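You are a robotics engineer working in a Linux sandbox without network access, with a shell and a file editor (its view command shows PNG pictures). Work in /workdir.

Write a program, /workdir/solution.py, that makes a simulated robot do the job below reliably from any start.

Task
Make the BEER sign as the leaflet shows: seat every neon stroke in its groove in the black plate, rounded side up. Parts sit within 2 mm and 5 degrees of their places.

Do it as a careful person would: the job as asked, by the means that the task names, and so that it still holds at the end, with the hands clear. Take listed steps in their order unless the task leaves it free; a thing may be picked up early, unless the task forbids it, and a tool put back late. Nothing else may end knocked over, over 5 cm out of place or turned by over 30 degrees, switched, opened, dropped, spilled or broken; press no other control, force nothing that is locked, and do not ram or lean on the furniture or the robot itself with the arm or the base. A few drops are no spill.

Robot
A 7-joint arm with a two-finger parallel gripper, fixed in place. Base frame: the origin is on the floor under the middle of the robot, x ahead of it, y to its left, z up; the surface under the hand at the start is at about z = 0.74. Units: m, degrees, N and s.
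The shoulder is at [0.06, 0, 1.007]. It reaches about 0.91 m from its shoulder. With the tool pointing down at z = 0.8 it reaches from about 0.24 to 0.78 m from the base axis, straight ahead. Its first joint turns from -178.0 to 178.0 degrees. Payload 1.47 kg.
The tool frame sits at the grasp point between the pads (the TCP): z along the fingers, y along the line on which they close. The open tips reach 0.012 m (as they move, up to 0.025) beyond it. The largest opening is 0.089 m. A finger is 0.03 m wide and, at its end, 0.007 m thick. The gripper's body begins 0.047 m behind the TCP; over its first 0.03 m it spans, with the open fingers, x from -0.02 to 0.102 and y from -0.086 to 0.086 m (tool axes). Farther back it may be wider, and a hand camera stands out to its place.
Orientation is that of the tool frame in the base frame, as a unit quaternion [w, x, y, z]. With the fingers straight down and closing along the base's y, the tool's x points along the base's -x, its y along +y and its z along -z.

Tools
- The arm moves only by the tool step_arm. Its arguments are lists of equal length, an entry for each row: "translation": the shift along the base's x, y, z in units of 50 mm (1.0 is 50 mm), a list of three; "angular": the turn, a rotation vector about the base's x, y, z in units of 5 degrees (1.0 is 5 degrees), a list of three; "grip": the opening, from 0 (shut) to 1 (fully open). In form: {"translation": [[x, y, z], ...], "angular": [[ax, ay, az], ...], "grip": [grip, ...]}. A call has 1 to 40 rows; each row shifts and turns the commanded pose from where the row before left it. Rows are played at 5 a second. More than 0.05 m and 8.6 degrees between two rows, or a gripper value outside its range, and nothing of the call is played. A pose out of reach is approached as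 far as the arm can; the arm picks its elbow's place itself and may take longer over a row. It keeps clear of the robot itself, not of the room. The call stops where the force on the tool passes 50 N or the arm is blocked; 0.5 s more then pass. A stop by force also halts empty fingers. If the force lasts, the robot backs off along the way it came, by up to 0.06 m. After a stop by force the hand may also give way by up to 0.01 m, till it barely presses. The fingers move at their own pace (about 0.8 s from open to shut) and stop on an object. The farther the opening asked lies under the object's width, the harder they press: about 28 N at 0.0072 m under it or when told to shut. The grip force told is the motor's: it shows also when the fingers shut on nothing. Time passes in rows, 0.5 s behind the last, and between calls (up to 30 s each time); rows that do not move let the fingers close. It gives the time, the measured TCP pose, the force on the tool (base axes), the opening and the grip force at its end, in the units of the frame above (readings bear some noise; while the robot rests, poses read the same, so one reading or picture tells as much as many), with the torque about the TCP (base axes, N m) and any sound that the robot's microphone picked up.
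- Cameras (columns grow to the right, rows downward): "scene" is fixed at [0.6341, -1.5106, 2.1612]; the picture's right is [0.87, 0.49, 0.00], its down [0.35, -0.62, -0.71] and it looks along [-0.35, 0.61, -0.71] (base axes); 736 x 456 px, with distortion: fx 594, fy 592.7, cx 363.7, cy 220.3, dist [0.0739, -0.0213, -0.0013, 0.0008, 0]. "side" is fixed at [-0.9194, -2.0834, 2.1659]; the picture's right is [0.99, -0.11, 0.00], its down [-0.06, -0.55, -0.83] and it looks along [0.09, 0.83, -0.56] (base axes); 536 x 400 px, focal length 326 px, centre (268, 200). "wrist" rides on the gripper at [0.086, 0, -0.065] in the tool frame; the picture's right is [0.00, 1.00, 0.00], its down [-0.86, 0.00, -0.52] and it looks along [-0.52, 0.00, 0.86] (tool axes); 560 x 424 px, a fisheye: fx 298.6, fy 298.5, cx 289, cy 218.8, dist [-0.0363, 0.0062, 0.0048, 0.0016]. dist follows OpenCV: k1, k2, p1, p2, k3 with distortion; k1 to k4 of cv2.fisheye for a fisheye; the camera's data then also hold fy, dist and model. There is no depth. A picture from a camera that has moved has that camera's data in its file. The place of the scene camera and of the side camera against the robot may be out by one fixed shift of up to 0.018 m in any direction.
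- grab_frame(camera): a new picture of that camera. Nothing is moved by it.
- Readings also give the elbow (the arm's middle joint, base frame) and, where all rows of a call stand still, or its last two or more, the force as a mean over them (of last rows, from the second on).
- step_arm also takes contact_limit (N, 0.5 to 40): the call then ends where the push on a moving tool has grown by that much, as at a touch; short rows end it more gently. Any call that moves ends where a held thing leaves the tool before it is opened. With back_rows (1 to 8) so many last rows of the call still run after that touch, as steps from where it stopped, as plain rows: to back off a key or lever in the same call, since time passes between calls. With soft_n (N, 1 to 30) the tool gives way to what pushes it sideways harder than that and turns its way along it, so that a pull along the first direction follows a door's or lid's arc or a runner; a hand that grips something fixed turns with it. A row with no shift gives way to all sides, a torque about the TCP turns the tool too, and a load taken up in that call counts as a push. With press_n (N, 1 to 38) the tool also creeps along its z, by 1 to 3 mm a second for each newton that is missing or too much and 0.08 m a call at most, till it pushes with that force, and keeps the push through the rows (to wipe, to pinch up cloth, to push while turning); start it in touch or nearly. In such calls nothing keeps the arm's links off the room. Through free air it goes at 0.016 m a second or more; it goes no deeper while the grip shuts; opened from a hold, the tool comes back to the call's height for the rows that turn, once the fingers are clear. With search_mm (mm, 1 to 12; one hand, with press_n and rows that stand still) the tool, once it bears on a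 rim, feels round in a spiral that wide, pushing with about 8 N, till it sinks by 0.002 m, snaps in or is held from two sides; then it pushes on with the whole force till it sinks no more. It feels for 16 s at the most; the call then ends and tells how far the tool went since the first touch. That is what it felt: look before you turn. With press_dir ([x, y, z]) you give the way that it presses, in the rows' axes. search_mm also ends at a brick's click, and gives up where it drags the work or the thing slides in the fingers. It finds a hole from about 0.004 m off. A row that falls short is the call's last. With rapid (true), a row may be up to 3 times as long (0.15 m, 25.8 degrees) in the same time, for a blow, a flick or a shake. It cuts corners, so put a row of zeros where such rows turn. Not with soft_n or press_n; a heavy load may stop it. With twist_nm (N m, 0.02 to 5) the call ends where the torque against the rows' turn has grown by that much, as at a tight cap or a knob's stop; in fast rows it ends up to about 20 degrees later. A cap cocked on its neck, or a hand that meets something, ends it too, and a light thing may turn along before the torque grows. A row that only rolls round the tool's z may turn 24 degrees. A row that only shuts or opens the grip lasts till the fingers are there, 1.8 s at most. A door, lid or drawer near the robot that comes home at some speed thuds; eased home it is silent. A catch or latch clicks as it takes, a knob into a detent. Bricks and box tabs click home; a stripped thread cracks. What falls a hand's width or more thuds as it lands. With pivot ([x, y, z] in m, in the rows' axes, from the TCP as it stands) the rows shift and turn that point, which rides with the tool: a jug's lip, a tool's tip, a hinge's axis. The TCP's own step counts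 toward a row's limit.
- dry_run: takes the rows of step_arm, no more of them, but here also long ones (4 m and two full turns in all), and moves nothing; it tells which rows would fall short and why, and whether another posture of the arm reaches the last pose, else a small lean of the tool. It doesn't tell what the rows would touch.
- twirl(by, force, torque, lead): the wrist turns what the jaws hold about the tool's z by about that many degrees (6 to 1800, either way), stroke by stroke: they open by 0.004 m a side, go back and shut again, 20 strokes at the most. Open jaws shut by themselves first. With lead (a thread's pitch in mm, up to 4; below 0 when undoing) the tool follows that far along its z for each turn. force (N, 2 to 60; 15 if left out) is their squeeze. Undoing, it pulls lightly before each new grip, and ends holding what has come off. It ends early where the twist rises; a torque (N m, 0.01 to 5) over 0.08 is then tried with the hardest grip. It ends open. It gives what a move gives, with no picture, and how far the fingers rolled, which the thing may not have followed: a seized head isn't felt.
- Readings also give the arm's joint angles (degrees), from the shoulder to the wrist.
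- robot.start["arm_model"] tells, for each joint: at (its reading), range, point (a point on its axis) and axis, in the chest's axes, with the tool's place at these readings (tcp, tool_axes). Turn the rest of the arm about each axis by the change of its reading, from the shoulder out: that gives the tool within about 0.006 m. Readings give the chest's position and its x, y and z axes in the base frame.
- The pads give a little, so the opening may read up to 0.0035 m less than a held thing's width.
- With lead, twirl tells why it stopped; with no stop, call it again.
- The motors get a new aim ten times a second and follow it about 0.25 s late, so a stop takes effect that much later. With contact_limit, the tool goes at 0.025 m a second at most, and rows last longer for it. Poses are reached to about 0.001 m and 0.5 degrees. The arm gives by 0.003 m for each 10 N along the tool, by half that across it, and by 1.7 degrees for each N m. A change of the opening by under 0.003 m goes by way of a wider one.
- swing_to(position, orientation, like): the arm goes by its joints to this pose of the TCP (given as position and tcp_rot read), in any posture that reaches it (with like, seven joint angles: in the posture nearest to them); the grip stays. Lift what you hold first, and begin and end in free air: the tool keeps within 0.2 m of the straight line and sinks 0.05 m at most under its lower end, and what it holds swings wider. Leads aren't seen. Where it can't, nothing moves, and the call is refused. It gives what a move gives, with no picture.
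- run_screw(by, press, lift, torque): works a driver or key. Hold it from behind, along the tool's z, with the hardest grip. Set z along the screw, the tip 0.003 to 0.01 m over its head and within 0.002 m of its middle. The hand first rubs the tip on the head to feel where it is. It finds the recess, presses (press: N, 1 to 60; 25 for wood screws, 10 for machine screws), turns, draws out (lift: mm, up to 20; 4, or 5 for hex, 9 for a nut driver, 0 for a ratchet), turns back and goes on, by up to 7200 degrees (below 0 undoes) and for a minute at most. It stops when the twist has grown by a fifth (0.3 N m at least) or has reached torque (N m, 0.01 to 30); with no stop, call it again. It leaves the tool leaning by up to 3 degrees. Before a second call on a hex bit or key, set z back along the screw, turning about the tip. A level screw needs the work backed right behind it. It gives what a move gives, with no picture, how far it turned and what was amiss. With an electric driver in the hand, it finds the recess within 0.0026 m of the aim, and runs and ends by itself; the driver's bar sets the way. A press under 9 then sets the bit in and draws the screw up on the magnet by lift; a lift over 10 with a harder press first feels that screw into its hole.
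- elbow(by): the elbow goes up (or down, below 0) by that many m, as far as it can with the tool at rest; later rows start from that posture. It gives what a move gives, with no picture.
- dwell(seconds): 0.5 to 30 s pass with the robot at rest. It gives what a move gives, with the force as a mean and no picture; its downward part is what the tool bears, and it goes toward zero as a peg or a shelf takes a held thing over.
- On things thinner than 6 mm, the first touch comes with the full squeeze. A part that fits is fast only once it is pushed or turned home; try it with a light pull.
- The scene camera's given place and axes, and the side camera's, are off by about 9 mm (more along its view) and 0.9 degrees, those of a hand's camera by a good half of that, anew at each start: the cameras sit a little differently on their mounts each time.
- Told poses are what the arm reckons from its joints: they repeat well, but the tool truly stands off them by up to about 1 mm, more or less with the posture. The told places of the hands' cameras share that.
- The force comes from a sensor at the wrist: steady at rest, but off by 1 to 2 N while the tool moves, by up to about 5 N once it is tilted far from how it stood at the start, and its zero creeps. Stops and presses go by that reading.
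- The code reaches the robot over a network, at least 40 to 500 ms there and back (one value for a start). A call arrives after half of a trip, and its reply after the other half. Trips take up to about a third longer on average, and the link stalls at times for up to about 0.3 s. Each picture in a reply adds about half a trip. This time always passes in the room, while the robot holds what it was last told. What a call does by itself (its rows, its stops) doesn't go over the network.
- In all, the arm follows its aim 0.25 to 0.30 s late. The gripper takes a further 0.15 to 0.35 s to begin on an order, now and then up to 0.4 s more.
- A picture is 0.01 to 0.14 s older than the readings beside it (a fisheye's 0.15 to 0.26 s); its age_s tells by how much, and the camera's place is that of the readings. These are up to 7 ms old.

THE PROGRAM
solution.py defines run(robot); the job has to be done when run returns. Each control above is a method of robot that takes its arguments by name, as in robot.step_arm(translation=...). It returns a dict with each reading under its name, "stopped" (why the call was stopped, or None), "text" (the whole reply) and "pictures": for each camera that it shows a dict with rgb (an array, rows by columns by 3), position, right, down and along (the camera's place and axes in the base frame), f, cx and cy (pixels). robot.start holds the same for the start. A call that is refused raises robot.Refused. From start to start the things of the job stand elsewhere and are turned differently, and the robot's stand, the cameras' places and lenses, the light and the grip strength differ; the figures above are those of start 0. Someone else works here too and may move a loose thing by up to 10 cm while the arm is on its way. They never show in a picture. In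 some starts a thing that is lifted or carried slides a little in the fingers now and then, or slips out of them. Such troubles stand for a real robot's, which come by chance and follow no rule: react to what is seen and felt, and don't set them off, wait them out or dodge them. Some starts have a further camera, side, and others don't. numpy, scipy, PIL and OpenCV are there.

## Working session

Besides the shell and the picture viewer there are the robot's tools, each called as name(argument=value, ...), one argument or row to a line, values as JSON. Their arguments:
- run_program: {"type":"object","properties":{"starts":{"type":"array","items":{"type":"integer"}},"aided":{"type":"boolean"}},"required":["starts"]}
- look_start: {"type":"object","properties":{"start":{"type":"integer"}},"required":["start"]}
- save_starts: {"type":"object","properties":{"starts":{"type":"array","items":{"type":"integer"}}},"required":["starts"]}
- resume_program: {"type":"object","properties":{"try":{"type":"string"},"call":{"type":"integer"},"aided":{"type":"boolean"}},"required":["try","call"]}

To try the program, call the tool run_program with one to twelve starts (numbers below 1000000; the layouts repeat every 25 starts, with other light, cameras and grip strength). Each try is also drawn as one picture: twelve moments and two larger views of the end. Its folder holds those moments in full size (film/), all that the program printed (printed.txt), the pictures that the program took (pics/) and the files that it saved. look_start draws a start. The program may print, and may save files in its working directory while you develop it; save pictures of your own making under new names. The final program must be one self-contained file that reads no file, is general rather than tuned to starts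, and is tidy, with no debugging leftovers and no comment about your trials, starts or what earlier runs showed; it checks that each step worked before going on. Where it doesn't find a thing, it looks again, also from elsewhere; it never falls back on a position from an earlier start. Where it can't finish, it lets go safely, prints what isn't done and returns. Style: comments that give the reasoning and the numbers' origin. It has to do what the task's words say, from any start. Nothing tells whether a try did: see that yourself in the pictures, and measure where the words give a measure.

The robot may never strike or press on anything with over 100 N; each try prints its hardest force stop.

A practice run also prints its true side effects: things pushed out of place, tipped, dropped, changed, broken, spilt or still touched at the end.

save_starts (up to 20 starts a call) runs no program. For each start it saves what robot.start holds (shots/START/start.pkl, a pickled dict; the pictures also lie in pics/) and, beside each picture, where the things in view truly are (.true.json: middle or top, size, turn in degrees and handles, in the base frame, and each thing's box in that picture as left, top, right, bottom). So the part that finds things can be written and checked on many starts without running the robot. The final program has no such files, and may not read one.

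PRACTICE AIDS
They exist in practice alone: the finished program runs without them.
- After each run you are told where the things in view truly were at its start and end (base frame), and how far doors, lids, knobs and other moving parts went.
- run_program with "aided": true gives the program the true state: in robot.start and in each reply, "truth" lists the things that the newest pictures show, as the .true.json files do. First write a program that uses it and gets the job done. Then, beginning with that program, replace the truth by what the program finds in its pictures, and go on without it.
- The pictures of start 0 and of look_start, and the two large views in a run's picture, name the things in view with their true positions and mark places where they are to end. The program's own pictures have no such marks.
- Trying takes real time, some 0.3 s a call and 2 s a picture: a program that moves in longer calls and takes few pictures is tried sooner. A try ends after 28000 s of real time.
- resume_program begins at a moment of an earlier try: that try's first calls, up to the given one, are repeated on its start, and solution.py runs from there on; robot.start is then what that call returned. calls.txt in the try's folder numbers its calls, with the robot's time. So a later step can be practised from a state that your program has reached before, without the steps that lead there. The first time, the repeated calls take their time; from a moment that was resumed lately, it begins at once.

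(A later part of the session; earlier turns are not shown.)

run_program(
  starts=[315,316,317,318,319,320,321,322,323,324],
)

```text
start 315: the program ran to its end; ended at 936 s after 560 calls; force stops 0; side effects: none; picture: runs/042_start315/film.png
truly, at the start (base frame, m): white neon upright middle [0.333, 0.459, 0.748], turned -48.0 degrees; white neon upright middle [0.386, 0.376, 0.748], turned 90.0 degrees; white neon upright middle [0.689, 0.318, 0.748], turned -46.0 degrees; white neon upright middle [0.319, 0.357, 0.748], turned -135.0 degrees; white neon bow middle [0.442, 0.368, 0.748], turned -86.0 degrees; white neon bow middle [0.51, 0.328, 0.748], turned 108.0 degrees; white neon bow middle [0.407, -0.306, 0.748], turned -67.0 degrees; short white neon bar middle [0.281, -0.235, 0.748], turned 179.0 degrees; short white neon bar middle [0.616, -0.233, 0.748], turned -40.0 degrees; short white neon bar middle [0.407, -0.229, 0.748], turned -81.0 degrees; short white neon bar middle [0.334, -0.276, 0.748], turned -172.0 degrees; short white neon bar middle [0.371, -0.381, 0.748], turned 114.0 degrees; short white neon bar middle [0.492, -0.251, 0.748], turned 99.0 degrees; white neon leg middle [0.303, -0.443, 0.748], turned -37.0 degrees; long blue neon line middle [0.493, 0.236, 0.748], turned 3.0 degrees; long blue neon line middle [0.429, -0.178, 0.748], turned 1.0 degrees
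truly, at the end (base frame, m): white neon upright middle [0.461, -0.058, 0.755], turned -180.0 degrees; white neon upright middle [0.46, 0.164, 0.755], turned 0.0 degrees; white neon upright middle [0.461, 0.016, 0.755], turned 0.0 degrees; white neon upright middle [0.461, 0.09, 0.755], turned -180.0 degrees; white neon bow middle [0.484, -0.086, 0.755], turned -89.0 degrees; white neon bow middle [0.437, 0.136, 0.755], turned -90.0 degrees; white neon bow middle [0.484, 0.137, 0.755], turned -90.0 degrees; short white neon bar middle [0.42, 0.063, 0.755], turned -90.0 degrees; short white neon bar middle [0.502, 0.064, 0.755], turned 90.0 degrees; short white neon bar middle [0.501, -0.01, 0.755], turned -90.0 degrees; short white neon bar middle [0.42, -0.011, 0.755], turned 90.0 degrees; short white neon bar middle [0.46, 0.063, 0.755], turned -90.0 degrees; short white neon bar middle [0.461, -0.011, 0.755], turned 90.0 degrees; white neon leg middle [0.435, -0.089, 0.755], turned 34.0 degrees; long blue neon line middle [0.529, 0.031, 0.755], turned 90.0 degrees; long blue neon line middle [0.391, 0.031, 0.755], turned 90.0 degrees
upright of the B: the stroke is not where it was; looking again
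All 18 strokes are seated.

start 316: the program ran to its end; ended at 988 s after 585 calls; force stops 0; side effects: none; picture: runs/042_start316/film.png
truly, at the start (base frame, m): white neon upright middle [0.269, 0.106, 0.748], turned -97.0 degrees; white neon upright middle [0.538, 0.314, 0.748], turned -72.0 degrees; white neon upright middle [0.398, 0.311, 0.748], turned 31.0 degrees; white neon upright middle [0.512, 0.527, 0.748], turned -42.0 degrees; white neon bow middle [0.612, 0.297, 0.748], turned -149.0 degrees; white neon bow middle [0.651, 0.395, 0.748], turned 166.0 degrees; white neon bow middle [0.77, -0.218, 0.748], turned 115.0 degrees; short white neon bar middle [0.595, -0.424, 0.748], turned -146.0 degrees; short white neon bar middle [0.558, -0.276, 0.748], turned -91.0 degrees; short white neon bar middle [0.472, -0.288, 0.748], turned 40.0 degrees; short white neon bar middle [0.66, -0.195, 0.748], turned 160.0 degrees; short white neon bar middle [0.653, -0.115, 0.748], turned -9.0 degrees; short white neon bar middle [0.637, -0.308, 0.748], turned -144.0 degrees; white neon leg middle [0.549, -0.486, 0.748], turned -129.0 degrees; long blue neon line middle [0.504, 0.243, 0.748], turned 2.0 degrees; long blue neon line middle [0.442, -0.213, 0.748], turned -5.0 degrees
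truly, at the end (base frame, m): white neon upright middle [0.461, 0.09, 0.755], turned 180.0 degrees; white neon upright middle [0.46, 0.017, 0.755], turned 180.0 degrees; white neon upright middle [0.461, 0.164, 0.755], turned 0.0 degrees; white neon upright middle [0.461, -0.058, 0.755], turned 180.0 degrees; white neon bow middle [0.484, 0.137, 0.755], turned -90.0 degrees; white neon bow middle [0.437, 0.137, 0.755], turned -90.0 degrees; white neon bow middle [0.484, -0.085, 0.755], turned -90.0 degrees; short white neon bar middle [0.501, -0.01, 0.755], turned 90.0 degrees; short white neon bar middle [0.46, 0.064, 0.755], turned 90.0 degrees; short white neon bar middle [0.46, -0.01, 0.755], turned -90.0 degrees; short white neon bar middle [0.501, 0.064, 0.755], turned -90.0 degrees; short white neon bar middle [0.419, -0.011, 0.755], turned 90.0 degrees; short white neon bar middle [0.419, 0.063, 0.755], turned -90.0 degrees; white neon leg middle [0.436, -0.089, 0.755], turned 34.0 degrees; long blue neon line middle [0.391, 0.03, 0.755], turned 90.0 degrees; long blue neon line middle [0.529, 0.03, 0.755], turned 90.0 degrees
upper blue line: the stroke is not where it was; looking again
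All 18 strokes are seated.

start 317: the program ran to its end; ended at 1020 s after 625 calls; force stops 0; side effects: none; picture: runs/042_start317/film.png
truly, at the start (base frame, m): white neon upright middle [0.33, 0.486, 0.748], turned 0.0 degrees; white neon upright middle [0.292, 0.331, 0.748], turned -111.0 degrees; white neon upright middle [0.445, 0.622, 0.748], turned -160.0 degrees; white neon upright middle [0.56, 0.602, 0.748], turned -28.0 degrees; white neon bow middle [0.641, 0.229, 0.748], turned -95.0 degrees; white neon bow middle [0.57, 0.418, 0.748], turned -162.0 degrees; white neon bow middle [0.706, -0.175, 0.748], turned 41.0 degrees; short white neon bar middle [0.651, 0.071, 0.748], turned 75.0 degrees; short white neon bar middle [0.379, -0.162, 0.748], turned 167.0 degrees; short white neon bar middle [0.631, -0.205, 0.748], turned -135.0 degrees; short white neon bar middle [0.329, -0.186, 0.748], turned 73.0 degrees; short white neon bar middle [0.293, -0.018, 0.748], turned -102.0 degrees; short white neon bar middle [0.61, -0.345, 0.748], turned 169.0 degrees; white neon leg middle [0.43, -0.238, 0.748], turned 0.0 degrees; long blue neon line middle [0.49, 0.362, 0.748], turned 178.0 degrees; long blue neon line middle [0.429, -0.455, 0.748], turned 8.0 degrees
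truly, at the end (base frame, m): white neon upright middle [0.461, 0.141, 0.755], turned 0.0 degrees; white neon upright middle [0.46, 0.214, 0.755], turned -180.0 degrees; white neon upright middle [0.461, 0.066, 0.755], turned -180.0 degrees; white neon upright middle [0.461, -0.008, 0.755], turned 0.0 degrees; white neon bow middle [0.484, -0.035, 0.755], turned -90.0 degrees; white neon bow middle [0.483, 0.187, 0.755], turned -90.0 degrees; white neon bow middle [0.437, 0.186, 0.755], turned -90.0 degrees; short white neon bar middle [0.46, 0.039, 0.755], turned 90.0 degrees; short white neon bar middle [0.501, 0.114, 0.755], turned -90.0 degrees; short white neon bar middle [0.501, 0.039, 0.755], turned -90.0 degrees; short white neon bar middle [0.46, 0.114, 0.755], turned -90.0 degrees; short white neon bar middle [0.419, 0.04, 0.755], turned -90.0 degrees; short white neon bar middle [0.419, 0.114, 0.755], turned -90.0 degrees; white neon leg middle [0.435, -0.039, 0.755], turned 34.0 degrees; long blue neon line middle [0.529, 0.08, 0.755], turned -90.0 degrees; long blue neon line middle [0.391, 0.081, 0.755], turned -90.0 degrees
middle bar of the first E: the stroke slipped out of the fingers; looking again
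lower blue line: the stroke slipped out of the fingers; looking again
All 18 strokes are seated.

start 318: the program ran to its end; ended at 957 s after 581 calls; force stops 0; side effects: none; picture: runs/042_start318/film.png
truly, at the start (base frame, m): white neon upright middle [0.32, 0.134, 0.748], turned -95.0 degrees; white neon upright middle [0.409, 0.371, 0.748], turned -56.0 degrees; white neon upright middle [0.571, 0.34, 0.748], turned 180.0 degrees; white neon upright middle [0.677, 0.285, 0.748], turned -25.0 degrees; white neon bow middle [0.709, 0.399, 0.748], turned 80.0 degrees; white neon bow middle [0.782, 0.321, 0.748], turned -118.0 degrees; white neon bow middle [0.45, -0.368, 0.748], turned -134.0 degrees; short white neon bar middle [0.754, -0.228, 0.748], turned -165.0 degrees; short white neon bar middle [0.666, -0.286, 0.748], turned 137.0 degrees; short white neon bar middle [0.36, -0.316, 0.748], turned 39.0 degrees; short white neon bar middle [0.391, -0.25, 0.748], turned 123.0 degrees; short white neon bar middle [0.438, -0.233, 0.748], turned -66.0 degrees; short white neon bar middle [0.684, -0.329, 0.748], turned -172.0 degrees; white neon leg middle [0.599, -0.289, 0.748], turned 80.0 degrees; long blue neon line middle [0.476, 0.242, 0.748], turned -6.0 degrees; long blue neon line middle [0.506, -0.184, 0.748], turned -3.0 degrees
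truly, at the end (base frame, m): white neon upright middle [0.511, 0.016, 0.755], turned -180.0 degrees; white neon upright middle [0.511, -0.058, 0.755], turned -180.0 degrees; white neon upright middle [0.511, 0.165, 0.755], turned 180.0 degrees; white neon upright middle [0.511, 0.09, 0.755], turned 0.0 degrees; white neon bow middle [0.487, 0.137, 0.755], turned -90.0 degrees; white neon bow middle [0.534, -0.085, 0.755], turned -90.0 degrees; white neon bow middle [0.534, 0.137, 0.755], turned -90.0 degrees; short white neon bar middle [0.469, -0.011, 0.755], turned -90.0 degrees; short white neon bar middle [0.551, 0.063, 0.755], turned -90.0 degrees; short white neon bar middle [0.51, -0.01, 0.755], turned 90.0 degrees; short white neon bar middle [0.51, 0.063, 0.755], turned -90.0 degrees; short white neon bar middle [0.551, -0.011, 0.755], turned -90.0 degrees; short white neon bar middle [0.469, 0.063, 0.755], turned -90.0 degrees; white neon leg middle [0.485, -0.089, 0.755], turned -146.0 degrees; long blue neon line middle [0.441, 0.031, 0.755], turned 90.0 degrees; long blue neon line middle [0.579, 0.03, 0.755], turned 90.0 degrees
leg of the R: the stroke is not where it was; looking again
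All 18 strokes are seated.

start 319: the program ran to its end; ended at 2027 s after 1187 calls; force stops 0; side effects: none; picture: runs/042_start319/film.png
truly, at the start (base frame, m): white neon upright middle [0.299, 0.352, 0.748], turned -104.0 degrees; white neon upright middle [0.372, 0.336, 0.748], turned -122.0 degrees; white neon upright middle [0.339, 0.451, 0.748], turned -11.0 degrees; white neon upright middle [0.279, 0.187, 0.748], turned -112.0 degrees; white neon bow middle [0.577, 0.296, 0.748], turned 75.0 degrees; white neon bow middle [0.749, 0.277, 0.748], turned -96.0 degrees; white neon bow middle [0.666, -0.306, 0.748], turned 123.0 degrees; short white neon bar middle [0.462, -0.301, 0.748], turned 32.0 degrees; short white neon bar middle [0.41, -0.377, 0.748], turned 60.0 degrees; short white neon bar middle [0.283, -0.004, 0.748], turned -100.0 degrees; short white neon bar middle [0.519, -0.291, 0.748], turned 137.0 degrees; short white neon bar middle [0.647, -0.392, 0.748], turned 88.0 degrees; short white neon bar middle [0.367, -0.383, 0.748], turned -102.0 degrees; white neon leg middle [0.552, -0.385, 0.748], turned 157.0 degrees; long blue neon line middle [0.458, 0.191, 0.748], turned 0.0 degrees; long blue neon line middle [0.43, -0.235, 0.748], turned 174.0 degrees
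truly, at the end (base frame, m): white neon upright middle [0.461, 0.04, 0.755], turned -180.0 degrees; white neon upright middle [0.461, 0.114, 0.755], turned 180.0 degrees; white neon upright middle [0.461, -0.108, 0.755], turned 0.0 degrees; white neon upright middle [0.461, -0.034, 0.755], turned -180.0 degrees; white neon bow middle [0.437, 0.086, 0.755], turned -90.0 degrees; white neon bow middle [0.484, 0.087, 0.755], turned -90.0 degrees; short white neon bar middle [0.636, -0.095, 0.748], turned -92.0 degrees; short white neon bar middle [0.501, -0.061, 0.755], turned 90.0 degrees; short white neon bar middle [0.501, 0.014, 0.755], turned -90.0 degrees; short white neon bar middle [0.419, 0.014, 0.755], turned -90.0 degrees; short white neon bar middle [0.46, 0.014, 0.755], turned 90.0 degrees; white neon leg middle [0.435, -0.139, 0.755], turned -146.0 degrees; long blue neon line middle [0.391, -0.02, 0.755], turned -90.0 degrees; long blue neon line middle [0.529, -0.02, 0.755], turned 90.0 degrees; orange neon arc middle [0.567, -0.02, 0.755], turned -90.0 degrees; orange neon arc middle [0.354, -0.02, 0.755], turned 90.0 degrees
bow of the R: the stroke is not where it was; looking again
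bow of the R: no stroke for it is in sight; looking again
bow of the R: no stroke for it is in sight; looking again
bow of the R: no stroke for it is in sight; looking again
bow of the R: no stroke for it is in sight; looking again
bow of the R: no stroke for it is in sight; looking again
bow of the R: no stroke for it is in sight; looking again
top bar of the second E: the stroke slipped out of the fingers; looking again
top bar of the second E: the fingers have no room at the stroke; looking again
middle bar of the second E: the fingers have no room at the stroke; looking again
middle bar of the second E: the fingers have no room at the stroke; looking again
middle bar of the second E: the fingers have no room at the stroke; looking again
middle bar of the second E: the fingers have no room at the stroke; looking again
middle bar of the second E: the fingers have no room at the stroke; looking again
middle bar of the second E: the fingers have no room at the stroke; looking again
middle bar of the second E: the fingers have no room at the stroke; looking again
bow of the R: no stroke for it is in sight; looking again
bow of the R: no stroke for it is in sight; looking again
bow of the R: no stroke for it is in sight; looking again
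bow of the R: no stroke for it is in sight; looking again
Stopped: no stroke for it is in sight
Not done: bow of the R, middle bar of the second E

start 320: the program ran to its end; ended at 947 s after 551 calls; force stops 0; side effects: none; picture: runs/042_start320/film.png
truly, at the start (base frame, m): white neon upright middle [0.253, 0.545, 0.748], turned 24.0 degrees; white neon upright middle [0.133, 0.578, 0.748], turned 67.0 degrees; white neon bow middle [0.699, 0.223, 0.748], turned 47.0 degrees; short white neon bar middle [0.466, 0.001, 0.748], turned 84.0 degrees; short white neon bar middle [0.509, 0.052, 0.748], turned -160.0 degrees; short white neon bar middle [0.533, 0.003, 0.748], turned -16.0 degrees; short white neon bar middle [0.358, 0.105, 0.748], turned -96.0 degrees; short white neon bar middle [0.692, 0.136, 0.748], turned -134.0 degrees; short white neon bar middle [0.609, 0.001, 0.748], turned 31.0 degrees; white neon leg middle [0.781, 0.225, 0.748], turned -123.0 degrees; long blue neon line middle [0.307, 0.5, 0.748], turned 47.0 degrees; long blue neon line middle [0.564, 0.156, 0.748], turned 44.0 degrees; orange neon arc middle [0.037, 0.65, 0.748], turned 76.0 degrees; orange neon arc middle [0.787, 0.041, 0.748], turned -179.0 degrees; grooved black plate middle [0.41, 0.311, 0.747], turned -45.0 degrees
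truly, at the end (base frame, m): white neon upright middle [0.473, 0.25, 0.755], turned 45.0 degrees; white neon upright middle [0.369, 0.354, 0.755], turned -135.0 degrees; white neon upright middle [0.316, 0.406, 0.755], turned 45.0 degrees; white neon upright middle [0.42, 0.302, 0.755], turned -135.0 degrees; white neon bow middle [0.319, 0.37, 0.755], turned -45.0 degrees; white neon bow middle [0.509, 0.246, 0.755], turned -45.0 degrees; white neon bow middle [0.352, 0.403, 0.755], turned -45.0 degrees; short white neon bar middle [0.41, 0.253, 0.755], turned -45.0 degrees; short white neon bar middle [0.416, 0.364, 0.755], turned -45.0 degrees; short white neon bar middle [0.387, 0.335, 0.755], turned 135.0 degrees; short white neon bar middle [0.439, 0.282, 0.755], turned 135.0 degrees; short white neon bar middle [0.468, 0.311, 0.755], turned 135.0 degrees; short white neon bar middle [0.358, 0.306, 0.755], turned 135.0 degrees; white neon leg middle [0.477, 0.21, 0.755], turned -101.0 degrees; long blue neon line middle [0.459, 0.36, 0.755], turned -45.0 degrees; long blue neon line middle [0.361, 0.262, 0.755], turned -45.0 degrees
All 18 strokes are seated.

start 321: the program ran to its end; ended at 899 s after 570 calls; force stops 0; side effects: none; picture: runs/042_start321/film.png
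truly, at the start (base frame, m): white neon upright middle [0.056, 0.548, 0.748], turned -44.0 degrees; white neon upright middle [0.116, 0.612, 0.748], turned 22.0 degrees; white neon upright middle [0.276, 0.673, 0.748], turned 148.0 degrees; white neon upright middle [0.144, 0.492, 0.748], turned 178.0 degrees; white neon bow middle [0.013, 0.675, 0.748], turned -80.0 degrees; white neon bow middle [0.233, 0.615, 0.748], turned -152.0 degrees; white neon bow middle [0.608, 0.261, 0.748], turned 69.0 degrees; short white neon bar middle [0.277, 0.18, 0.748], turned -86.0 degrees; short white neon bar middle [0.745, 0.213, 0.748], turned 106.0 degrees; short white neon bar middle [0.692, 0.316, 0.748], turned -35.0 degrees; short white neon bar middle [0.579, 0.18, 0.748], turned -12.0 degrees; short white neon bar middle [0.45, 0.044, 0.748], turned -111.0 degrees; short white neon bar middle [0.246, 0.229, 0.748], turned -13.0 degrees; white neon leg middle [0.75, 0.103, 0.748], turned 131.0 degrees; long blue neon line middle [-0.013, 0.508, 0.748], turned -36.0 degrees; long blue neon line middle [0.481, 0.241, 0.748], turned -134.0 degrees
truly, at the end (base frame, m): white neon upright middle [0.245, 0.477, 0.755], turned -135.0 degrees; white neon upright middle [0.297, 0.425, 0.755], turned 45.0 degrees; white neon upright middle [0.35, 0.373, 0.755], turned 45.0 degrees; white neon upright middle [0.402, 0.32, 0.755], turned -135.0 degrees; white neon bow middle [0.248, 0.441, 0.755], turned -45.0 degrees; white neon bow middle [0.438, 0.317, 0.755], turned -45.0 degrees; white neon bow middle [0.281, 0.474, 0.755], turned -45.0 degrees; short white neon bar middle [0.316, 0.406, 0.755], turned -45.0 degrees; short white neon bar middle [0.34, 0.324,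 0.755], turned 135.0 degrees; short white neon bar middle [0.288, 0.376, 0.755], turned 135.0 degrees; short white neon bar middle [0.345, 0.434, 0.755], turned 135.0 degrees; short white neon bar middle [0.369, 0.353, 0.755], turned -45.0 degrees; short white neon bar middle [0.398, 0.382, 0.755], turned 135.0 degrees; white neon leg middle [0.406, 0.281, 0.755], turned -101.0 degrees; long blue neon line middle [0.29, 0.334, 0.755], turned -45.0 degrees; long blue neon line middle [0.389, 0.431, 0.755], turned -45.0 degrees
upper bow of the B: the stroke slipped out of the fingers; looking again
All 18 strokes are seated.

start 322: the program ran to its end; ended at 876 s after 531 calls; force stops 0; side effects: none; picture: runs/042_start322/film.png
truly, at the start (base frame, m): white neon upright middle [0.545, 0.344, 0.748], turned -106.0 degrees; white neon upright middle [0.352, 0.491, 0.748], turned 143.0 degrees; white neon upright middle [0.556, 0.253, 0.748], turned -13.0 degrees; white neon upright middle [0.33, 0.243, 0.748], turned 93.0 degrees; white neon bow middle [0.609, 0.389, 0.748], turned -100.0 degrees; white neon bow middle [0.331, 0.396, 0.748], turned -99.0 degrees; white neon bow middle [0.601, -0.298, 0.748], turned 115.0 degrees; short white neon bar middle [0.754, -0.3, 0.748], turned 43.0 degrees; short white neon bar middle [0.67, -0.304, 0.748], turned 137.0 degrees; short white neon bar middle [0.529, -0.43, 0.748], turned 71.0 degrees; short white neon bar middle [0.602, -0.457, 0.748], turned -99.0 degrees; short white neon bar middle [0.319, -0.247, 0.748], turned -50.0 degrees; short white neon bar middle [0.481, -0.288, 0.748], turned 7.0 degrees; white neon leg middle [0.464, -0.383, 0.748], turned 126.0 degrees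; long blue neon line middle [0.522, 0.176, 0.748], turned -2.0 degrees; long blue neon line middle [0.523, -0.243, 0.748], turned -3.0 degrees
truly, at the end (base frame, m): white neon upright middle [0.461, 0.115, 0.755], turned -180.0 degrees; white neon upright middle [0.461, -0.108, 0.755], turned 0.0 degrees; white neon upright middle [0.461, 0.04, 0.755], turned 0.0 degrees; white neon upright middle [0.461, -0.034, 0.755], turned 0.0 degrees; white neon bow middle [0.484, -0.135, 0.755], turned -90.0 degrees; white neon bow middle [0.484, 0.087, 0.755], turned -90.0 degrees; white neon bow middle [0.436, 0.086, 0.755], turned -90.0 degrees; short white neon bar middle [0.42, -0.061, 0.755], turned -90.0 degrees; short white neon bar middle [0.46, 0.013, 0.755], turned -90.0 degrees; short white neon bar middle [0.46, -0.061, 0.755], turned 90.0 degrees; short white neon bar middle [0.501, -0.061, 0.755], turned -90.0 degrees; short white neon bar middle [0.501, 0.014, 0.755], turned 90.0 degrees; short white neon bar middle [0.419, 0.013, 0.755], turned 90.0 degrees; white neon leg middle [0.435, -0.139, 0.755], turned -146.0 degrees; long blue neon line middle [0.529, -0.02, 0.755], turned -90.0 degrees; long blue neon line middle [0.391, -0.02, 0.755], turned -90.0 degrees
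All 18 strokes are seated.

start 323: the program ran to its end; ended at 966 s after 523 calls; force stops 0; side effects: none; picture: runs/042_start323/film.png
truly, at the start (base frame, m): white neon upright middle [0.328, 0.39, 0.748], turned -111.0 degrees; white neon upright middle [0.419, 0.402, 0.748], turned -63.0 degrees; white neon upright middle [0.661, 0.422, 0.748], turned -90.0 degrees; white neon upright middle [0.482, 0.379, 0.748], turned 103.0 degrees; white neon bow middle [0.601, 0.35, 0.748], turned -61.0 degrees; white neon bow middle [0.586, 0.448, 0.748], turned -110.0 degrees; white neon bow middle [0.431, -0.218, 0.748], turned 157.0 degrees; short white neon bar middle [0.595, -0.179, 0.748], turned -64.0 degrees; short white neon bar middle [0.328, -0.247, 0.748], turned -134.0 degrees; short white neon bar middle [0.524, -0.197, 0.748], turned -34.0 degrees; short white neon bar middle [0.523, -0.266, 0.748], turned 15.0 degrees; short white neon bar middle [0.308, -0.141, 0.748], turned -85.0 degrees; short white neon bar middle [0.711, -0.217, 0.748], turned -154.0 degrees; white neon leg middle [0.544, -0.395, 0.748], turned 41.0 degrees; long blue neon line middle [0.454, 0.29, 0.748], turned -179.0 degrees; long blue neon line middle [0.486, -0.128, 0.748], turned -5.0 degrees
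truly, at the end (base frame, m): white neon upright middle [0.461, 0.214, 0.755], turned -180.0 degrees; white neon upright middle [0.461, 0.066, 0.755], turned -180.0 degrees; white neon upright middle [0.46, -0.008, 0.755], turned -180.0 degrees; white neon upright middle [0.46, 0.141, 0.755], turned 0.0 degrees; white neon bow middle [0.437, 0.186, 0.755], turned -90.0 degrees; white neon bow middle [0.484, -0.035, 0.755], turned -90.0 degrees; white neon bow middle [0.484, 0.187, 0.755], turned -90.0 degrees; short white neon bar middle [0.46, 0.113, 0.755], turned 90.0 degrees; short white neon bar middle [0.419, 0.04, 0.755], turned 90.0 degrees; short white neon bar middle [0.501, 0.113, 0.755], turned 90.0 degrees; short white neon bar middle [0.501, 0.039, 0.755], turned 90.0 degrees; short white neon bar middle [0.461, 0.039, 0.755], turned 90.0 degrees; short white neon bar middle [0.419, 0.113, 0.755], turned -90.0 degrees; white neon leg middle [0.436, -0.038, 0.755], turned 34.0 degrees; long blue neon line middle [0.392, 0.08, 0.755], turned -90.0 degrees; long blue neon line middle [0.529, 0.08, 0.755], turned 90.0 degrees
All 18 strokes are seated.

start 324: the program ran to its end; ended at 1425 s after 737 calls; force stops 0; side effects: none; picture: runs/042_start324/film.png
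truly, at the start (base frame, m): white neon upright middle [0.528, -0.065, 0.748], turned 157.0 degrees; white neon upright middle [0.83, -0.018, 0.748], turned -141.0 degrees; white neon upright middle [0.745, -0.232, 0.748], turned 38.0 degrees; white neon upright middle [0.597, 0.029, 0.748], turned -113.0 degrees; white neon bow middle [0.617, -0.114, 0.748], turned -124.0 degrees; white neon bow middle [0.666, -0.017, 0.748], turned -161.0 degrees; white neon bow middle [0.08, -0.541, 0.748], turned -55.0 degrees; short white neon bar middle [0.521, -0.544, 0.748], turned 20.0 degrees; short white neon bar middle [0.324, -0.713, 0.748], turned -114.0 degrees; short white neon bar middle [0.406, -0.64, 0.748], turned -31.0 degrees; short white neon bar middle [0.132, -0.441, 0.748], turned 91.0 degrees; white neon leg middle [0.167, -0.493, 0.748], turned 11.0 degrees; long blue neon line middle [0.617, -0.214, 0.748], turned -44.0 degrees; long blue neon line middle [0.318, -0.495, 0.748], turned -45.0 degrees; orange neon arc middle [0.888, -0.113, 0.748], turned 41.0 degrees; orange neon arc middle [0.25, -0.631, 0.748], turned 48.0 degrees
truly, at the end (base frame, m): white neon upright middle [0.548, -0.245, 0.755], turned 135.0 degrees; white neon upright middle [0.391, -0.402, 0.755], turned -45.0 degrees; white neon upright middle [0.444, -0.35, 0.755], turned -45.0 degrees; white neon upright middle [0.496, -0.297, 0.755], turned 135.0 degrees; white neon bow middle [0.388, -0.438, 0.755], turned -136.0 degrees; white neon bow middle [0.545, -0.281, 0.755], turned -135.0 degrees; white neon bow middle [0.511, -0.248, 0.755], turned -135.0 degrees; short white neon bar middle [0.453, -0.397, 0.755], turned 45.0 degrees; short white neon bar middle [0.477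, -0.315, 0.755], turned -135.0 degrees; short white neon bar middle [0.448, -0.287, 0.755], turned -135.0 degrees; short white neon bar middle [0.395, -0.339, 0.755], turned -135.0 degrees; short white neon bar middle [0.424, -0.368, 0.755], turned 45.0 degrees; short white neon bar middle [0.505, -0.345, 0.755], turned -135.0 degrees; white neon leg middle [0.351, -0.406, 0.755], turned 169.0 degrees; long blue neon line middle [0.404, -0.291, 0.755], turned 45.0 degrees; long blue neon line middle [0.502, -0.388, 0.755], turned 45.0 degrees
upright of the R: the stroke slipped out of the fingers; looking again
upright of the R: the stroke did not come to stand; looking again
lower blue line: the stroke slipped out of the fingers; looking again
All 18 strokes are seated.
```

View /workdir/runs/042_start319/film.png

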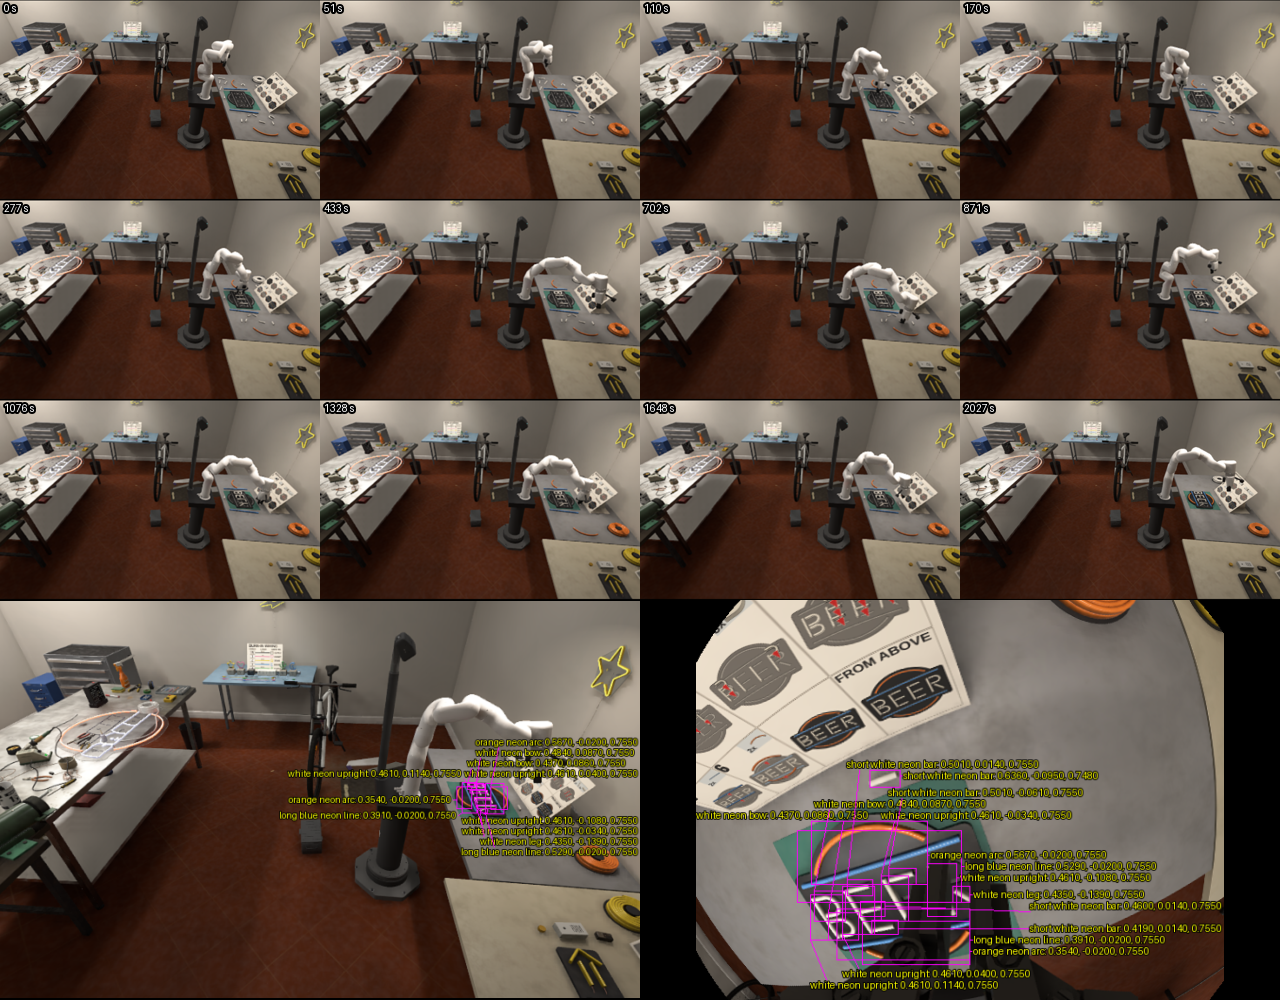

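```bash
cd /workdir && cat off.py && wc -l src/*.py && cat src/d_find.py
```

```text
"""offline access to a clean run's pictures"""
from rp import *
import glob,json,os
class Off:
    def __init__(s,S,run):
        s.S=S; fs=sorted(glob.glob(f'runs/{run}/pics/*_wrist.png'),key=lambda f:int(os.path.basename(f).split('_')[0]))[1:]
        L=[l.split() for l in open(f'runs/{run}/calls.txt') if l[0].isdigit()]
        s.L=L; s.ids=[int(l[0]) for l in L if l[3]=='grab_frame']; s.f=dict(zip(s.ids,fs)); print(len(s.ids),len(fs))
        s.t={int(l[0]):float(l[1]) for l in L}
        s.arm=type('A',(),{})(); s.cam=S.Camera(s.arm)
        S.dbg=S.note=lambda *a:None
        views=[s.view(i) for i in s.ids[:7]]
        plate=S.spot_plate(views[0],752.)
        s.plate,sup=S.calibrate(s.cam,views,plate); print('cal',sup,s.plate[:3,3])
        s.room=S.Room(s.plate)
        sc,l=S.spot_leaflet(s.view(s.ids[8]),s.room.table); s.room.leaflet=l; print('leaflet',sc,S.moved(S.inv(s.room.table),l[:3,3]))
    def pic(s,i):
        p=json.load(open(s.f[i][:-3]+'json')); p['rgb']=cv2.imread(s.f[i])[:,:,::-1].copy(); return p
    def tool(s,i):
        S=s.S; p=json.load(open(s.f[i][:-3]+'json')); T=S.pose(*1000*np.array(p['position']))
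        T[:3,:3]=S.Rotation.from_matrix(np.c_[p['right'],p['down'],p['along']]).as_matrix()
        a=np.radians(31.0); C=np.eye(4); C[:3,:3]=np.c_[[0,1,0],[-np.cos(a),0,-np.sin(a)],[-np.sin(a),0,np.cos(a)]]; C[:3,3]=S.NOMINAL_CAMERA
        return T@S.inv(C)
    def view(s,i,opening=0):
        s.arm.tool=s.tool(i); s.arm.opening=opening; return s.cam.view(s.pic(i))
    def listing(s,a=0,b=9999):
        S=s.S
        for i in s.ids:
            if a<=i<=b:
                T=S.inv(s.room.table)@s.tool(i); y,l=S.split(T); print(i,s.t[i],T[:3,3].round().astype(int),round(y),round(S.norm(l)),end=' | ')
        print()
    def sheet(s,ids,cols,zoom=1,crop=None):
        ims=[]
        for i in ids:
            im=s.pic(i)['rgb']
            if crop: im=im[crop[1]:crop[3],crop[0]:crop[2]]
            im=cv2.resize(im,None,fx=zoom,fy=zoom,interpolation=cv2.INTER_CUBIC if zoom>1 else cv2.INTER_AREA); cv2.putText(im,str(i),(5,15),0,.5,(255,0,0),2); ims.append(im)
        save(ims,cols)
   245 src/a_geom.py
   154 src/b_arm.py
   314 src/c_view.py
   323 src/d_find.py
    55 src/dev.py
   401 src/e_plan.py
   529 src/f_job.py
    24 src/x1.py
  2045 total


# ---------------------------------------------------------------------------
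# Finding the leaflet and the loose strokes
# ---------------------------------------------------------------------------

# The leaflet stands like a tent: half its width, how far back its ridge and its rear foot
# are, and its height.
LEAFLET_HALF, LEAFLET_RIDGE, LEAFLET_DEPTH, LEAFLET_HEIGHT = 212.0, 150.0, 180.0, 268.0
REEL_RADIUS, REEL_HEIGHT = 78.0, 40.0
GOOD_MATCH = 0.45       # a stroke that stands free matches its patch in the map by 0.8 or more


def disc(diameter):
    return cv2.getStructuringElement(cv2.MORPH_ELLIPSE, (diameter, diameter))


def grown(mask, diameter):
    return cv2.dilate(mask.astype(np.uint8), disc(diameter)) > 0


def opened(image, diameter):
    return cv2.morphologyEx(image, cv2.MORPH_OPEN, disc(diameter))


def spot_leaflet(view, table):
    """How plainly a bright edge 420 long shows behind the plate, and the pose of its middle."""
    best = (0.0, None)
    for turn in np.arange(-20, 20.1, 0.5):
        points = grid(table @ pose(0, 270, 4, rz=turn), 400, 130, 2.0)
        at = view.project(points)
        bright = cv2.blur(100 * np.log(sample(view.rgb, at).mean(2) + 25), (3, 3))
        seen = cv2.erode(sample(view.clear, at, cv2.INTER_NEAREST), disc(9))
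        step = np.clip(np.roll(bright, -2, 0) - np.roll(bright, 2, 0), -10, 40) * seen
        step[:3] = step[-3:] = 0
        score = cv2.blur(step, (211, 1), borderType=cv2.BORDER_CONSTANT)
        if score.max() > best[0]:
            best = (score.max(), pose(*points.reshape(-1, 3)[score.argmax()] - 4 * UP,
                                      rz=bearing(table[:3, 0]) + turn))
    return best


def table_distance(points):
    """How far points (plate axes) lie beyond the sides or the front edge of the 1200 wide table."""
    return np.maximum(abs(points[..., 0]) - 600, -203 - points[..., 1])


def mat_distance(points):
    return np.maximum(abs(points[..., 0]) - 171, abs(points[..., 1]) - 154)


class TopView:
    """Pictures joined into one map of the table, sharp at the height of the strokes' round tops."""

    HALF = np.array([630, 340])

    def __init__(self, views, room):
        self.table, self.frame = room.table, room.table @ pose(0, 110, 12)
        self.points = grid(self.frame, *self.HALF, 1.0)
        self.local = moved(inv(room.table), self.points)
        self.off_plate = room.off_plate(self.points)
        self.bare = ((np.minimum(mat_distance(self.local), self.off_plate) > 10)
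                     & (table_distance(self.local) < -12))
        # On the plate a stroke's top is some 8 higher, whether it is seated, stands or lies.
        self.points[..., 2] += np.clip(8 - self.off_plate / 2, 0, 8)
        cover, rgb = np.full(self.bare.shape, 1e-9), np.zeros(self.points.shape)
        for view in views:
            at, eye = view.project(self.points), view.eye[:3, 3]
            seen = sample(view.clear, at, cv2.INTER_NEAREST)
            cv2.fillConvexPoly(seen, self.hidden_by(room.leaflet, eye), 0)
            # Steep sights count most, as they show little of the flanks; seams are faded.
            steep = (eye[2] - self.frame[2, 3]) / norm(self.points - eye, axis=2)
            fade = np.clip(cv2.distanceTransform(seen, cv2.DIST_L2, 3) - 2, 0, 30) / 30
            weight = fade * np.maximum(steep ** 6 - 0.02, 0)
            # Exposure and colour cast change from picture to picture; the table's grey does not.
            colours = sample(view.rgb, at)
            gain = 150 / np.median(np.r_[colours[self.bare & (weight > 0)], [[150] * 3]], axis=0)
            cover += weight
            rgb += gain * weight[..., None] * colours
        self.rgb = cv2.GaussianBlur((rgb / cover[..., None]).astype(np.float32), (0, 0), 0.8)
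        # A stroke may jut out over the front edge.
        self.valid = ~grown((cover < 1e-4) | (table_distance(self.local + [0, 25, 0]) > 0), 5)
        reels = self.find_reels()   # one at the map's very edge may not show, so old ones are kept
        self.reels = reels + [old for old in room.reels if all(norm(old - r) > 120 for r in reels)]
        for reel in self.reels:     # its strip looks like strokes; nothing behind it is in reach
            x, y, _ = np.moveaxis(self.local - moved(inv(room.table), reel), 2, 0)
            self.valid &= np.hypot(x, np.minimum(y, 0)) > REEL_RADIUS + 15
        self.rises = self.contrasts()
        # Each patch is cut at half of its own height, which gives its true ends.
        self.masks = {colour: (rise > 10) & (rise > 0.5 * cv2.dilate(rise, disc(21)))
                      for colour, rise in self.rises.items()}

    def hidden_by(self, leaflet, eye):
        """The outline of what the leaflet hides from this eye."""
        eye = moved(inv(self.frame), eye)
        share = min(1.0, 0.9 * eye[2] / LEAFLET_HEIGHT)     # what is lower than the eye
        sides = (-LEAFLET_HALF - 3, LEAFLET_HALF + 3)
        corners = moved(inv(self.frame) @ leaflet, np.r_[
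            box(sides, (-2, LEAFLET_DEPTH), (0,)),
            box(sides, (share * LEAFLET_RIDGE, LEAFLET_DEPTH), (share * LEAFLET_HEIGHT,))])
        shade = eye[:2] + (corners[:, :2] - eye[:2]) * eye[2] / (eye[2] - corners[:, 2:])
        return cv2.convexHull((shade + self.HALF).astype(np.int32))

    def find_reels(self):
        """The middles of the reels of spare strip at the back, by their dark hubs, 45 across."""
        bright = 100 * np.log(self.rgb.max(2) + 25)
        dark = cv2.morphologyEx(bright, cv2.MORPH_BLACKHAT, np.ones((71, 71), np.uint8)) > 35
        dark &= self.rgb.max(2) < 95    # a hub has under half the table's 150, a shadow 110 or more
        dark &= self.valid & (self.local[..., 1] > 240) & (table_distance(self.local) < 0)
        cores = cv2.erode(dark.astype(np.uint8), disc(27), borderValue=0)
        hubs = cv2.connectedComponentsWithStats(cores)[3][1:]
        # A hub stands higher than the map's plane, so it shows some 20 too far back.
        return [moved(self.frame, [*(hub - self.HALF - [0, 20]), 0]) for hub in hubs]

    def contrasts(self):
        """For each colour, how far each cell stands out in it. Strokes reach 20 to 40."""
        r, g, b = np.moveaxis(100 * np.log(self.rgb + 25), 2, 0)
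        bright, grey = (r + g + b) / 3, self.valid & (abs(r - b) < 22) & (abs(g - r) < 15)
        table = np.median(bright[self.bare & grey])
        for shadow in (25, 3):      # the table's own brightness, without what is darker by so much
            lit = np.float32(grey & self.bare & (bright > table - shadow))
            table = ((cv2.blur(bright * lit, (81, 81)) + 0.01 * table)
                     / (cv2.blur(lit, (81, 81)) + 0.01))
        # The ground is what is left when things under 27 wide are taken away.
        ground = opened(np.where(grown(~grey, 11), table, bright), 27)
        rises = {"white": (bright - np.maximum(ground, table - 8 * (self.off_plate > 0))) * grey}
        r, g, b = np.moveaxis(self.rgb, 2, 0)
        for colour, signal in (("blue", np.minimum(b - r, 5 * (b - g))), ("orange", r - b)):
            signal = signal.clip(0) / 3.5
            rises[colour] = (signal - opened(signal, 27)) * self.valid
        return rises

    def covered(self, strokes):
        """The cells over these strokes."""
        mask = np.zeros(self.valid.shape, np.uint8)
        for stroke in strokes:
            for piece in moved(inv(self.frame), stroke.pieces())[..., :2] + self.HALF:
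                cv2.fillConvexPoly(mask, cv2.convexHull(np.rint(piece).astype(np.int32)), 1)
        return mask > 0

    def shows(self, stroke):
        """Whether a stroke is where it is thought to be, or lies under another there."""
        return grown(sum(self.masks.values()), 5)[self.covered([stroke])].mean() > 0.8

    def new_strokes(self, shapes, known):
        """Strokes of these shapes, stood on the table, for what the known ones leave unexplained.

        The likeliest come first, each with how well it matches its patch, from -1 to 1.
        """
        taken, found = grown(self.covered(known), 3), []
        for colour in {shape.colour for shape in shapes}:
            kinds = [shape for shape in SHAPES if shape in shapes and shape.colour == colour]
            fresh = opened((self.masks[colour] & ~taken).astype(np.uint8), 3)
            # A patch's middle counts a little more, which centres a stroke in a wide one.
            gain = 1 + 0.02 * cv2.distanceTransform(fresh, cv2.DIST_L2, 3)
            # Patches up to 14 apart may be one stroke that lies across another.
            _, labels, stats, _ = cv2.connectedComponentsWithStats(cv2.dilate(fresh, disc(15)))
            for label, (x, y, width, height, _) in enumerate(stats[1:], 1):
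                window = np.s_[max(y - 12, 0):y + height + 12, max(x - 12, 0):x + width + 12]
                corner = self.frame @ pose(*([window[1].start, window[0].start] - self.HALF), -12)
                own = (labels[window] == label) & (fresh[window] > 0)
                first = True
                while (own := own & ~taken[window]).sum() > (50 if first else 100):
                    worth = np.where(own, gain[window], np.where(taken[window], 0, -1))
                    guesses = [lay_over(worth, shape) for shape in kinds]
                    _, match, stroke = max(guesses, key=lambda guess: guess[0])
                    # A stroke that rests on another shows smeared, so each patch gets one guess.
                    if match < GOOD_MATCH and not first:
                        break
                    stroke.pose, first = corner @ stroke.pose, False
                    cells = self.covered([stroke])
                    likelihood = (1 + match) * np.percentile(self.rises[colour][cells], 75)
                    if likelihood > 12:     # a smeared stroke has 18, a plain one over 50
                        found.append((likelihood, match, stroke))
                    taken |= grown(cells, 7)
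        dbg('found', [(s.shape.name, round(float(q)), round(float(m), 2)) for q, m, s in found if q < 50 or len(found) < 6])
        return [(match, stroke) for _, match, stroke in sorted(found, key=lambda f: -f[0])]


def lay_over(worth, shape):
    """The stroke that covers the most worth in a map, as (the sum, the mean, the stroke)."""
    centre, _, left = shape.stations(3.0)
    half = 2.3 * left       # the bright middle, without the dim edges
    outline = np.r_[centre + half, (centre - half)[::-1]] - shape.middle
    best = (-np.inf, None)
    for turn in np.arange(0, 180 if shape.straight else 360, min(4.0, 300 / shape.length)):
        corners = moved(pose(rz=turn), outline)[:, :2]
        half = np.ceil(abs(corners).max(0)).astype(int)
        pattern = np.zeros(2 * half[::-1] + 1, np.float32)
        cv2.fillPoly(pattern, [np.rint(16 * (corners + half)).astype(np.int32)], 1.0, shift=4)
        # Beyond the map each cell counts -1.
        mean = cv2.filter2D(np.float32(worth + 1), -1, pattern / pattern.sum(),
                            borderType=cv2.BORDER_CONSTANT) - 1
        _, peak, _, at = cv2.minMaxLoc(mean)
        if peak > best[0]:
            best = (peak, Stroke(shape, pose(*at, rz=turn) @ pose(*-shape.middle)))
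    return best[0] * shape.length, *best


def end_support(shape, fit):
    """The share of borne-out points at the worse of the cut ends in view; 0 if none is in view."""
    index = shape.tree.query(fit.points[:, :2])[1]
    ends = [fit.agree[index == end] for end in (0, len(shape.line) - 1)]
    return min((end.mean() for end in ends if len(end) >= 5), default=0.0)


def copper_shows(view, shape, place):
    """From 0 to 1: whether a cut end has its two contacts, 4.4 and 9 up and some 30 % redder."""
    centre, _, left = shape.stations(2.0)
    points = [[centre[end] + y * left[end] + z * UP for y in (0, -2.5, 2.5)]
              for end in (0, -1) for z in (4.4, 9.0)]
    rgb = sample(view.rgb, view.project(moved(place, points))) + 10
    red = np.log(rgb[..., 0] / rgb[..., 2])
    return np.clip((red[:, 0] - red[:, 1:].max(1)).reshape(2, 2).min(1).max() / 0.15, 0, 1)


def fit_in_hand(view, shape, grasp, guess, slack):
    """Where a held stroke is. The pads fix its side and its way, but it may slide and roll."""
    spread = (2, 0.7, 0.05, 3, 0.2, 0.3) if shape.straight else (2, 1, 0.05, 0.2, 0.2, 2)
    scores = {}
    for slide in range(-slack, slack + 1, 2):
        slid = along_arc(slide) if shape is ARC else grasp.pads @ pose(x=slide) @ inv(grasp.pads)
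        fit = Fit([view], [view.clear], guess @ slid, EDGES[shape], shape.colour,
                  spread, (4, 3, 2), pivot=grasp.pads)
        # Only some 15 points on a cut end tell of a slide, so a long one needs several of them.
        # A white stroke's grey end may be lost in the plate's sheen; its contacts are not.
        scores[fit] = (10 * (shape.colour == "white") * copper_shows(view, shape, fit.pose)
                       - (~fit.agree).sum() - 0.4 * abs(slide))
    return max(scores, key=scores.get)


def fit_plate(view, guesses, strokes):
    """The best fit of the plate: where it was, else level and up to 8 from one of these poses.

    A true fit has a support of 0.6 to 1, a false one of 0.1 to 0.4.
    """
    def fit_from(guess, spread):
        return Fit([view], [mask], guess, plate_edges, "white", spread, (5, 3, 2))

    mask = view.without(strokes)
    best = fit_from(guesses[0], (1, 1, 0.3, 0.05, 0.05, 0.1))      # the arm's readings err so much
    if best.support > 0.7:
        return best
    shifts = box((0, 4, -4), (0, 4, -4), (0,))
    other = max((fit_from(guess @ pose(*shift), (2, 2, 0.3, 0.1, 0.1, 0.7))
                 for guess in guesses for shift in shifts), key=lambda fit: fit.support)
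    return other if other.support > max(best.support + 0.15, 0.5) else best


def squared(shape, place):
    """A straight stroke's pose, rolled about its middle to stand or, from 25 degrees on, to lie."""
    if not shape.straight:
        return place
    along, top = place[:3, 0], place[:3, 2]
    side = unit(np.cross(UP, along))
    frame = pose(*moved(place, HEIGHT / 2 * UP))
    frame[:3, :3] = np.c_[along, side, np.cross(along, side)]
    if top @ frame[:3, 2] > np.cos(np.radians(25)):
        return frame @ pose(z=-HEIGHT / 2)
    return frame @ pose(z=-WIDTH / 2, rz=180 * (top @ side > 0)) @ LYING


def shading(views, stroke):
    """How far a lying stroke's flank near its foot differs from the rest in brightness.

    That is by 1.5 % if the foot is truly on that side, and by 4 % if the round top is.
    """
    heights, lengths = np.arange(2, 11.6, 0.5), np.linspace(-0.4, 0.4, 20) * stroke.shape.length
    points = moved(stroke.pose, box(lengths, (WIDTH / 2,), heights)).reshape(len(lengths), -1, 3)
    flat, misses = heights >= 4.5, []
    for view in views:
        bright = 100 * np.log(sample(view.rgb, view.project(points)).mean((0, 2)) + 25)
        misses.append(bright - np.polyval(np.polyfit(heights[flat], bright[flat], 1), heights))
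    return np.abs(misses)[:, heights < 4].mean()


def fit_stroke(views, stroke, room):
    """The stroke near this one, however it has come to rest, from several pictures; or None."""
    shape, gap, fits = stroke.shape, room.others(stroke), []
    ground = pose(*stroke.middle[:2], room.table[2, 3], rz=bearing(stroke.pose[:3, 0]))
    postures = [pose(*-shape.middle)] + shape.straight * [LYING, HALF_TURN @ LYING]
    masks = [view.clear for view in views]
    # Guesses ever farther from the map's, at any height and tilt that a stroke underneath can give.
    tilt = 1.5 * np.degrees(np.arctan(HEIGHT / norm(np.ptp(shape.line, axis=0))))
    tumbles = np.random.default_rng(0).uniform(-1, 1, (200 // len(postures), 6))
    growth = np.linspace(0, 1, len(tumbles))[:, None] ** 0.5
    tumbles[:, [0, 1, 3, 4, 5]] *= growth * [14, 14, 25, tilt, tilt]
    tumbles[:, 2] = 12 + 14 * tumbles[:, 2]

    def fit_from(shift, posture, free):
        fit = Fit(views, masks, ground @ pose(*shift) @ posture, EDGES[shape], shape.colour,
                  (5, 5, 5 * free, 10 * free, 10 * free, 8), (10, 7, 4, 3, 2), 2.0, inv(posture))
        return fit, Stroke(shape, fit.pose).core

    # Flat on the table, the mat or the plate. Three unknowns fewer are worth a little merit.
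    for shift, posture in product(box((0,), (0, 8, -8), (0, 2, PLATE_TOP)), postures):
        fit, core = fit_from(shift, posture, 0.001)
        if abs(room.headroom(core) - WIDTH / 2) < 0.5 and gap(core) > 0:
            fit.merit += 0.05
            fits.append(fit)
    # Tilted, if something can hold it so. A true fit has a merit of 0.6 to 0.8.
    for count, (shift, posture) in enumerate(product(tumbles, postures)):
        fit, core = fit_from(shift, posture, 1.0)
        if room.headroom(core) > -3 and gap(core) > 0 and (gap(core) < 8 or room.on_plate(core)):
            fits.append(fit)
        if count > 30 and any(fit.merit > 0.6 for fit in fits):
            break
    best = max(fits, key=lambda fit: fit.merit, default=None)
    dbg('inspect', shape.name, sorted({(round(f.merit, 2).item(), round(np.degrees(np.arcsin((inv(ground) @ f.pose)[1, 2])) / 10) * 10) for f in fits})[::-1][:6])
    if best is None or best.support < 0.45:
        return None
    found = {fit: Stroke(shape, squared(shape, fit.pose))
             for fit in fits if fit.merit > best.merit - 0.2}
    if found[best].lying:       # its outline is nearly the same on either side
        best = max((fit for fit in found if found[fit].lying),
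                   key=lambda fit: fit.merit - 0.07 * shading(views, found[fit]))
    note('fit3', (shape.name, best.pose))
    found = found[best]
    found.inspected = True
    found.support = Fit(views, masks, found.pose, EDGES[shape], shape.colour,
                        [0.1] * 6, (2,), 2.0).support
    dbg('  at', found.middle, 'lying' * int(found.lying), 'axis', found.pose[:3, 0], best.support, found.support, truth(found))
    return found
```

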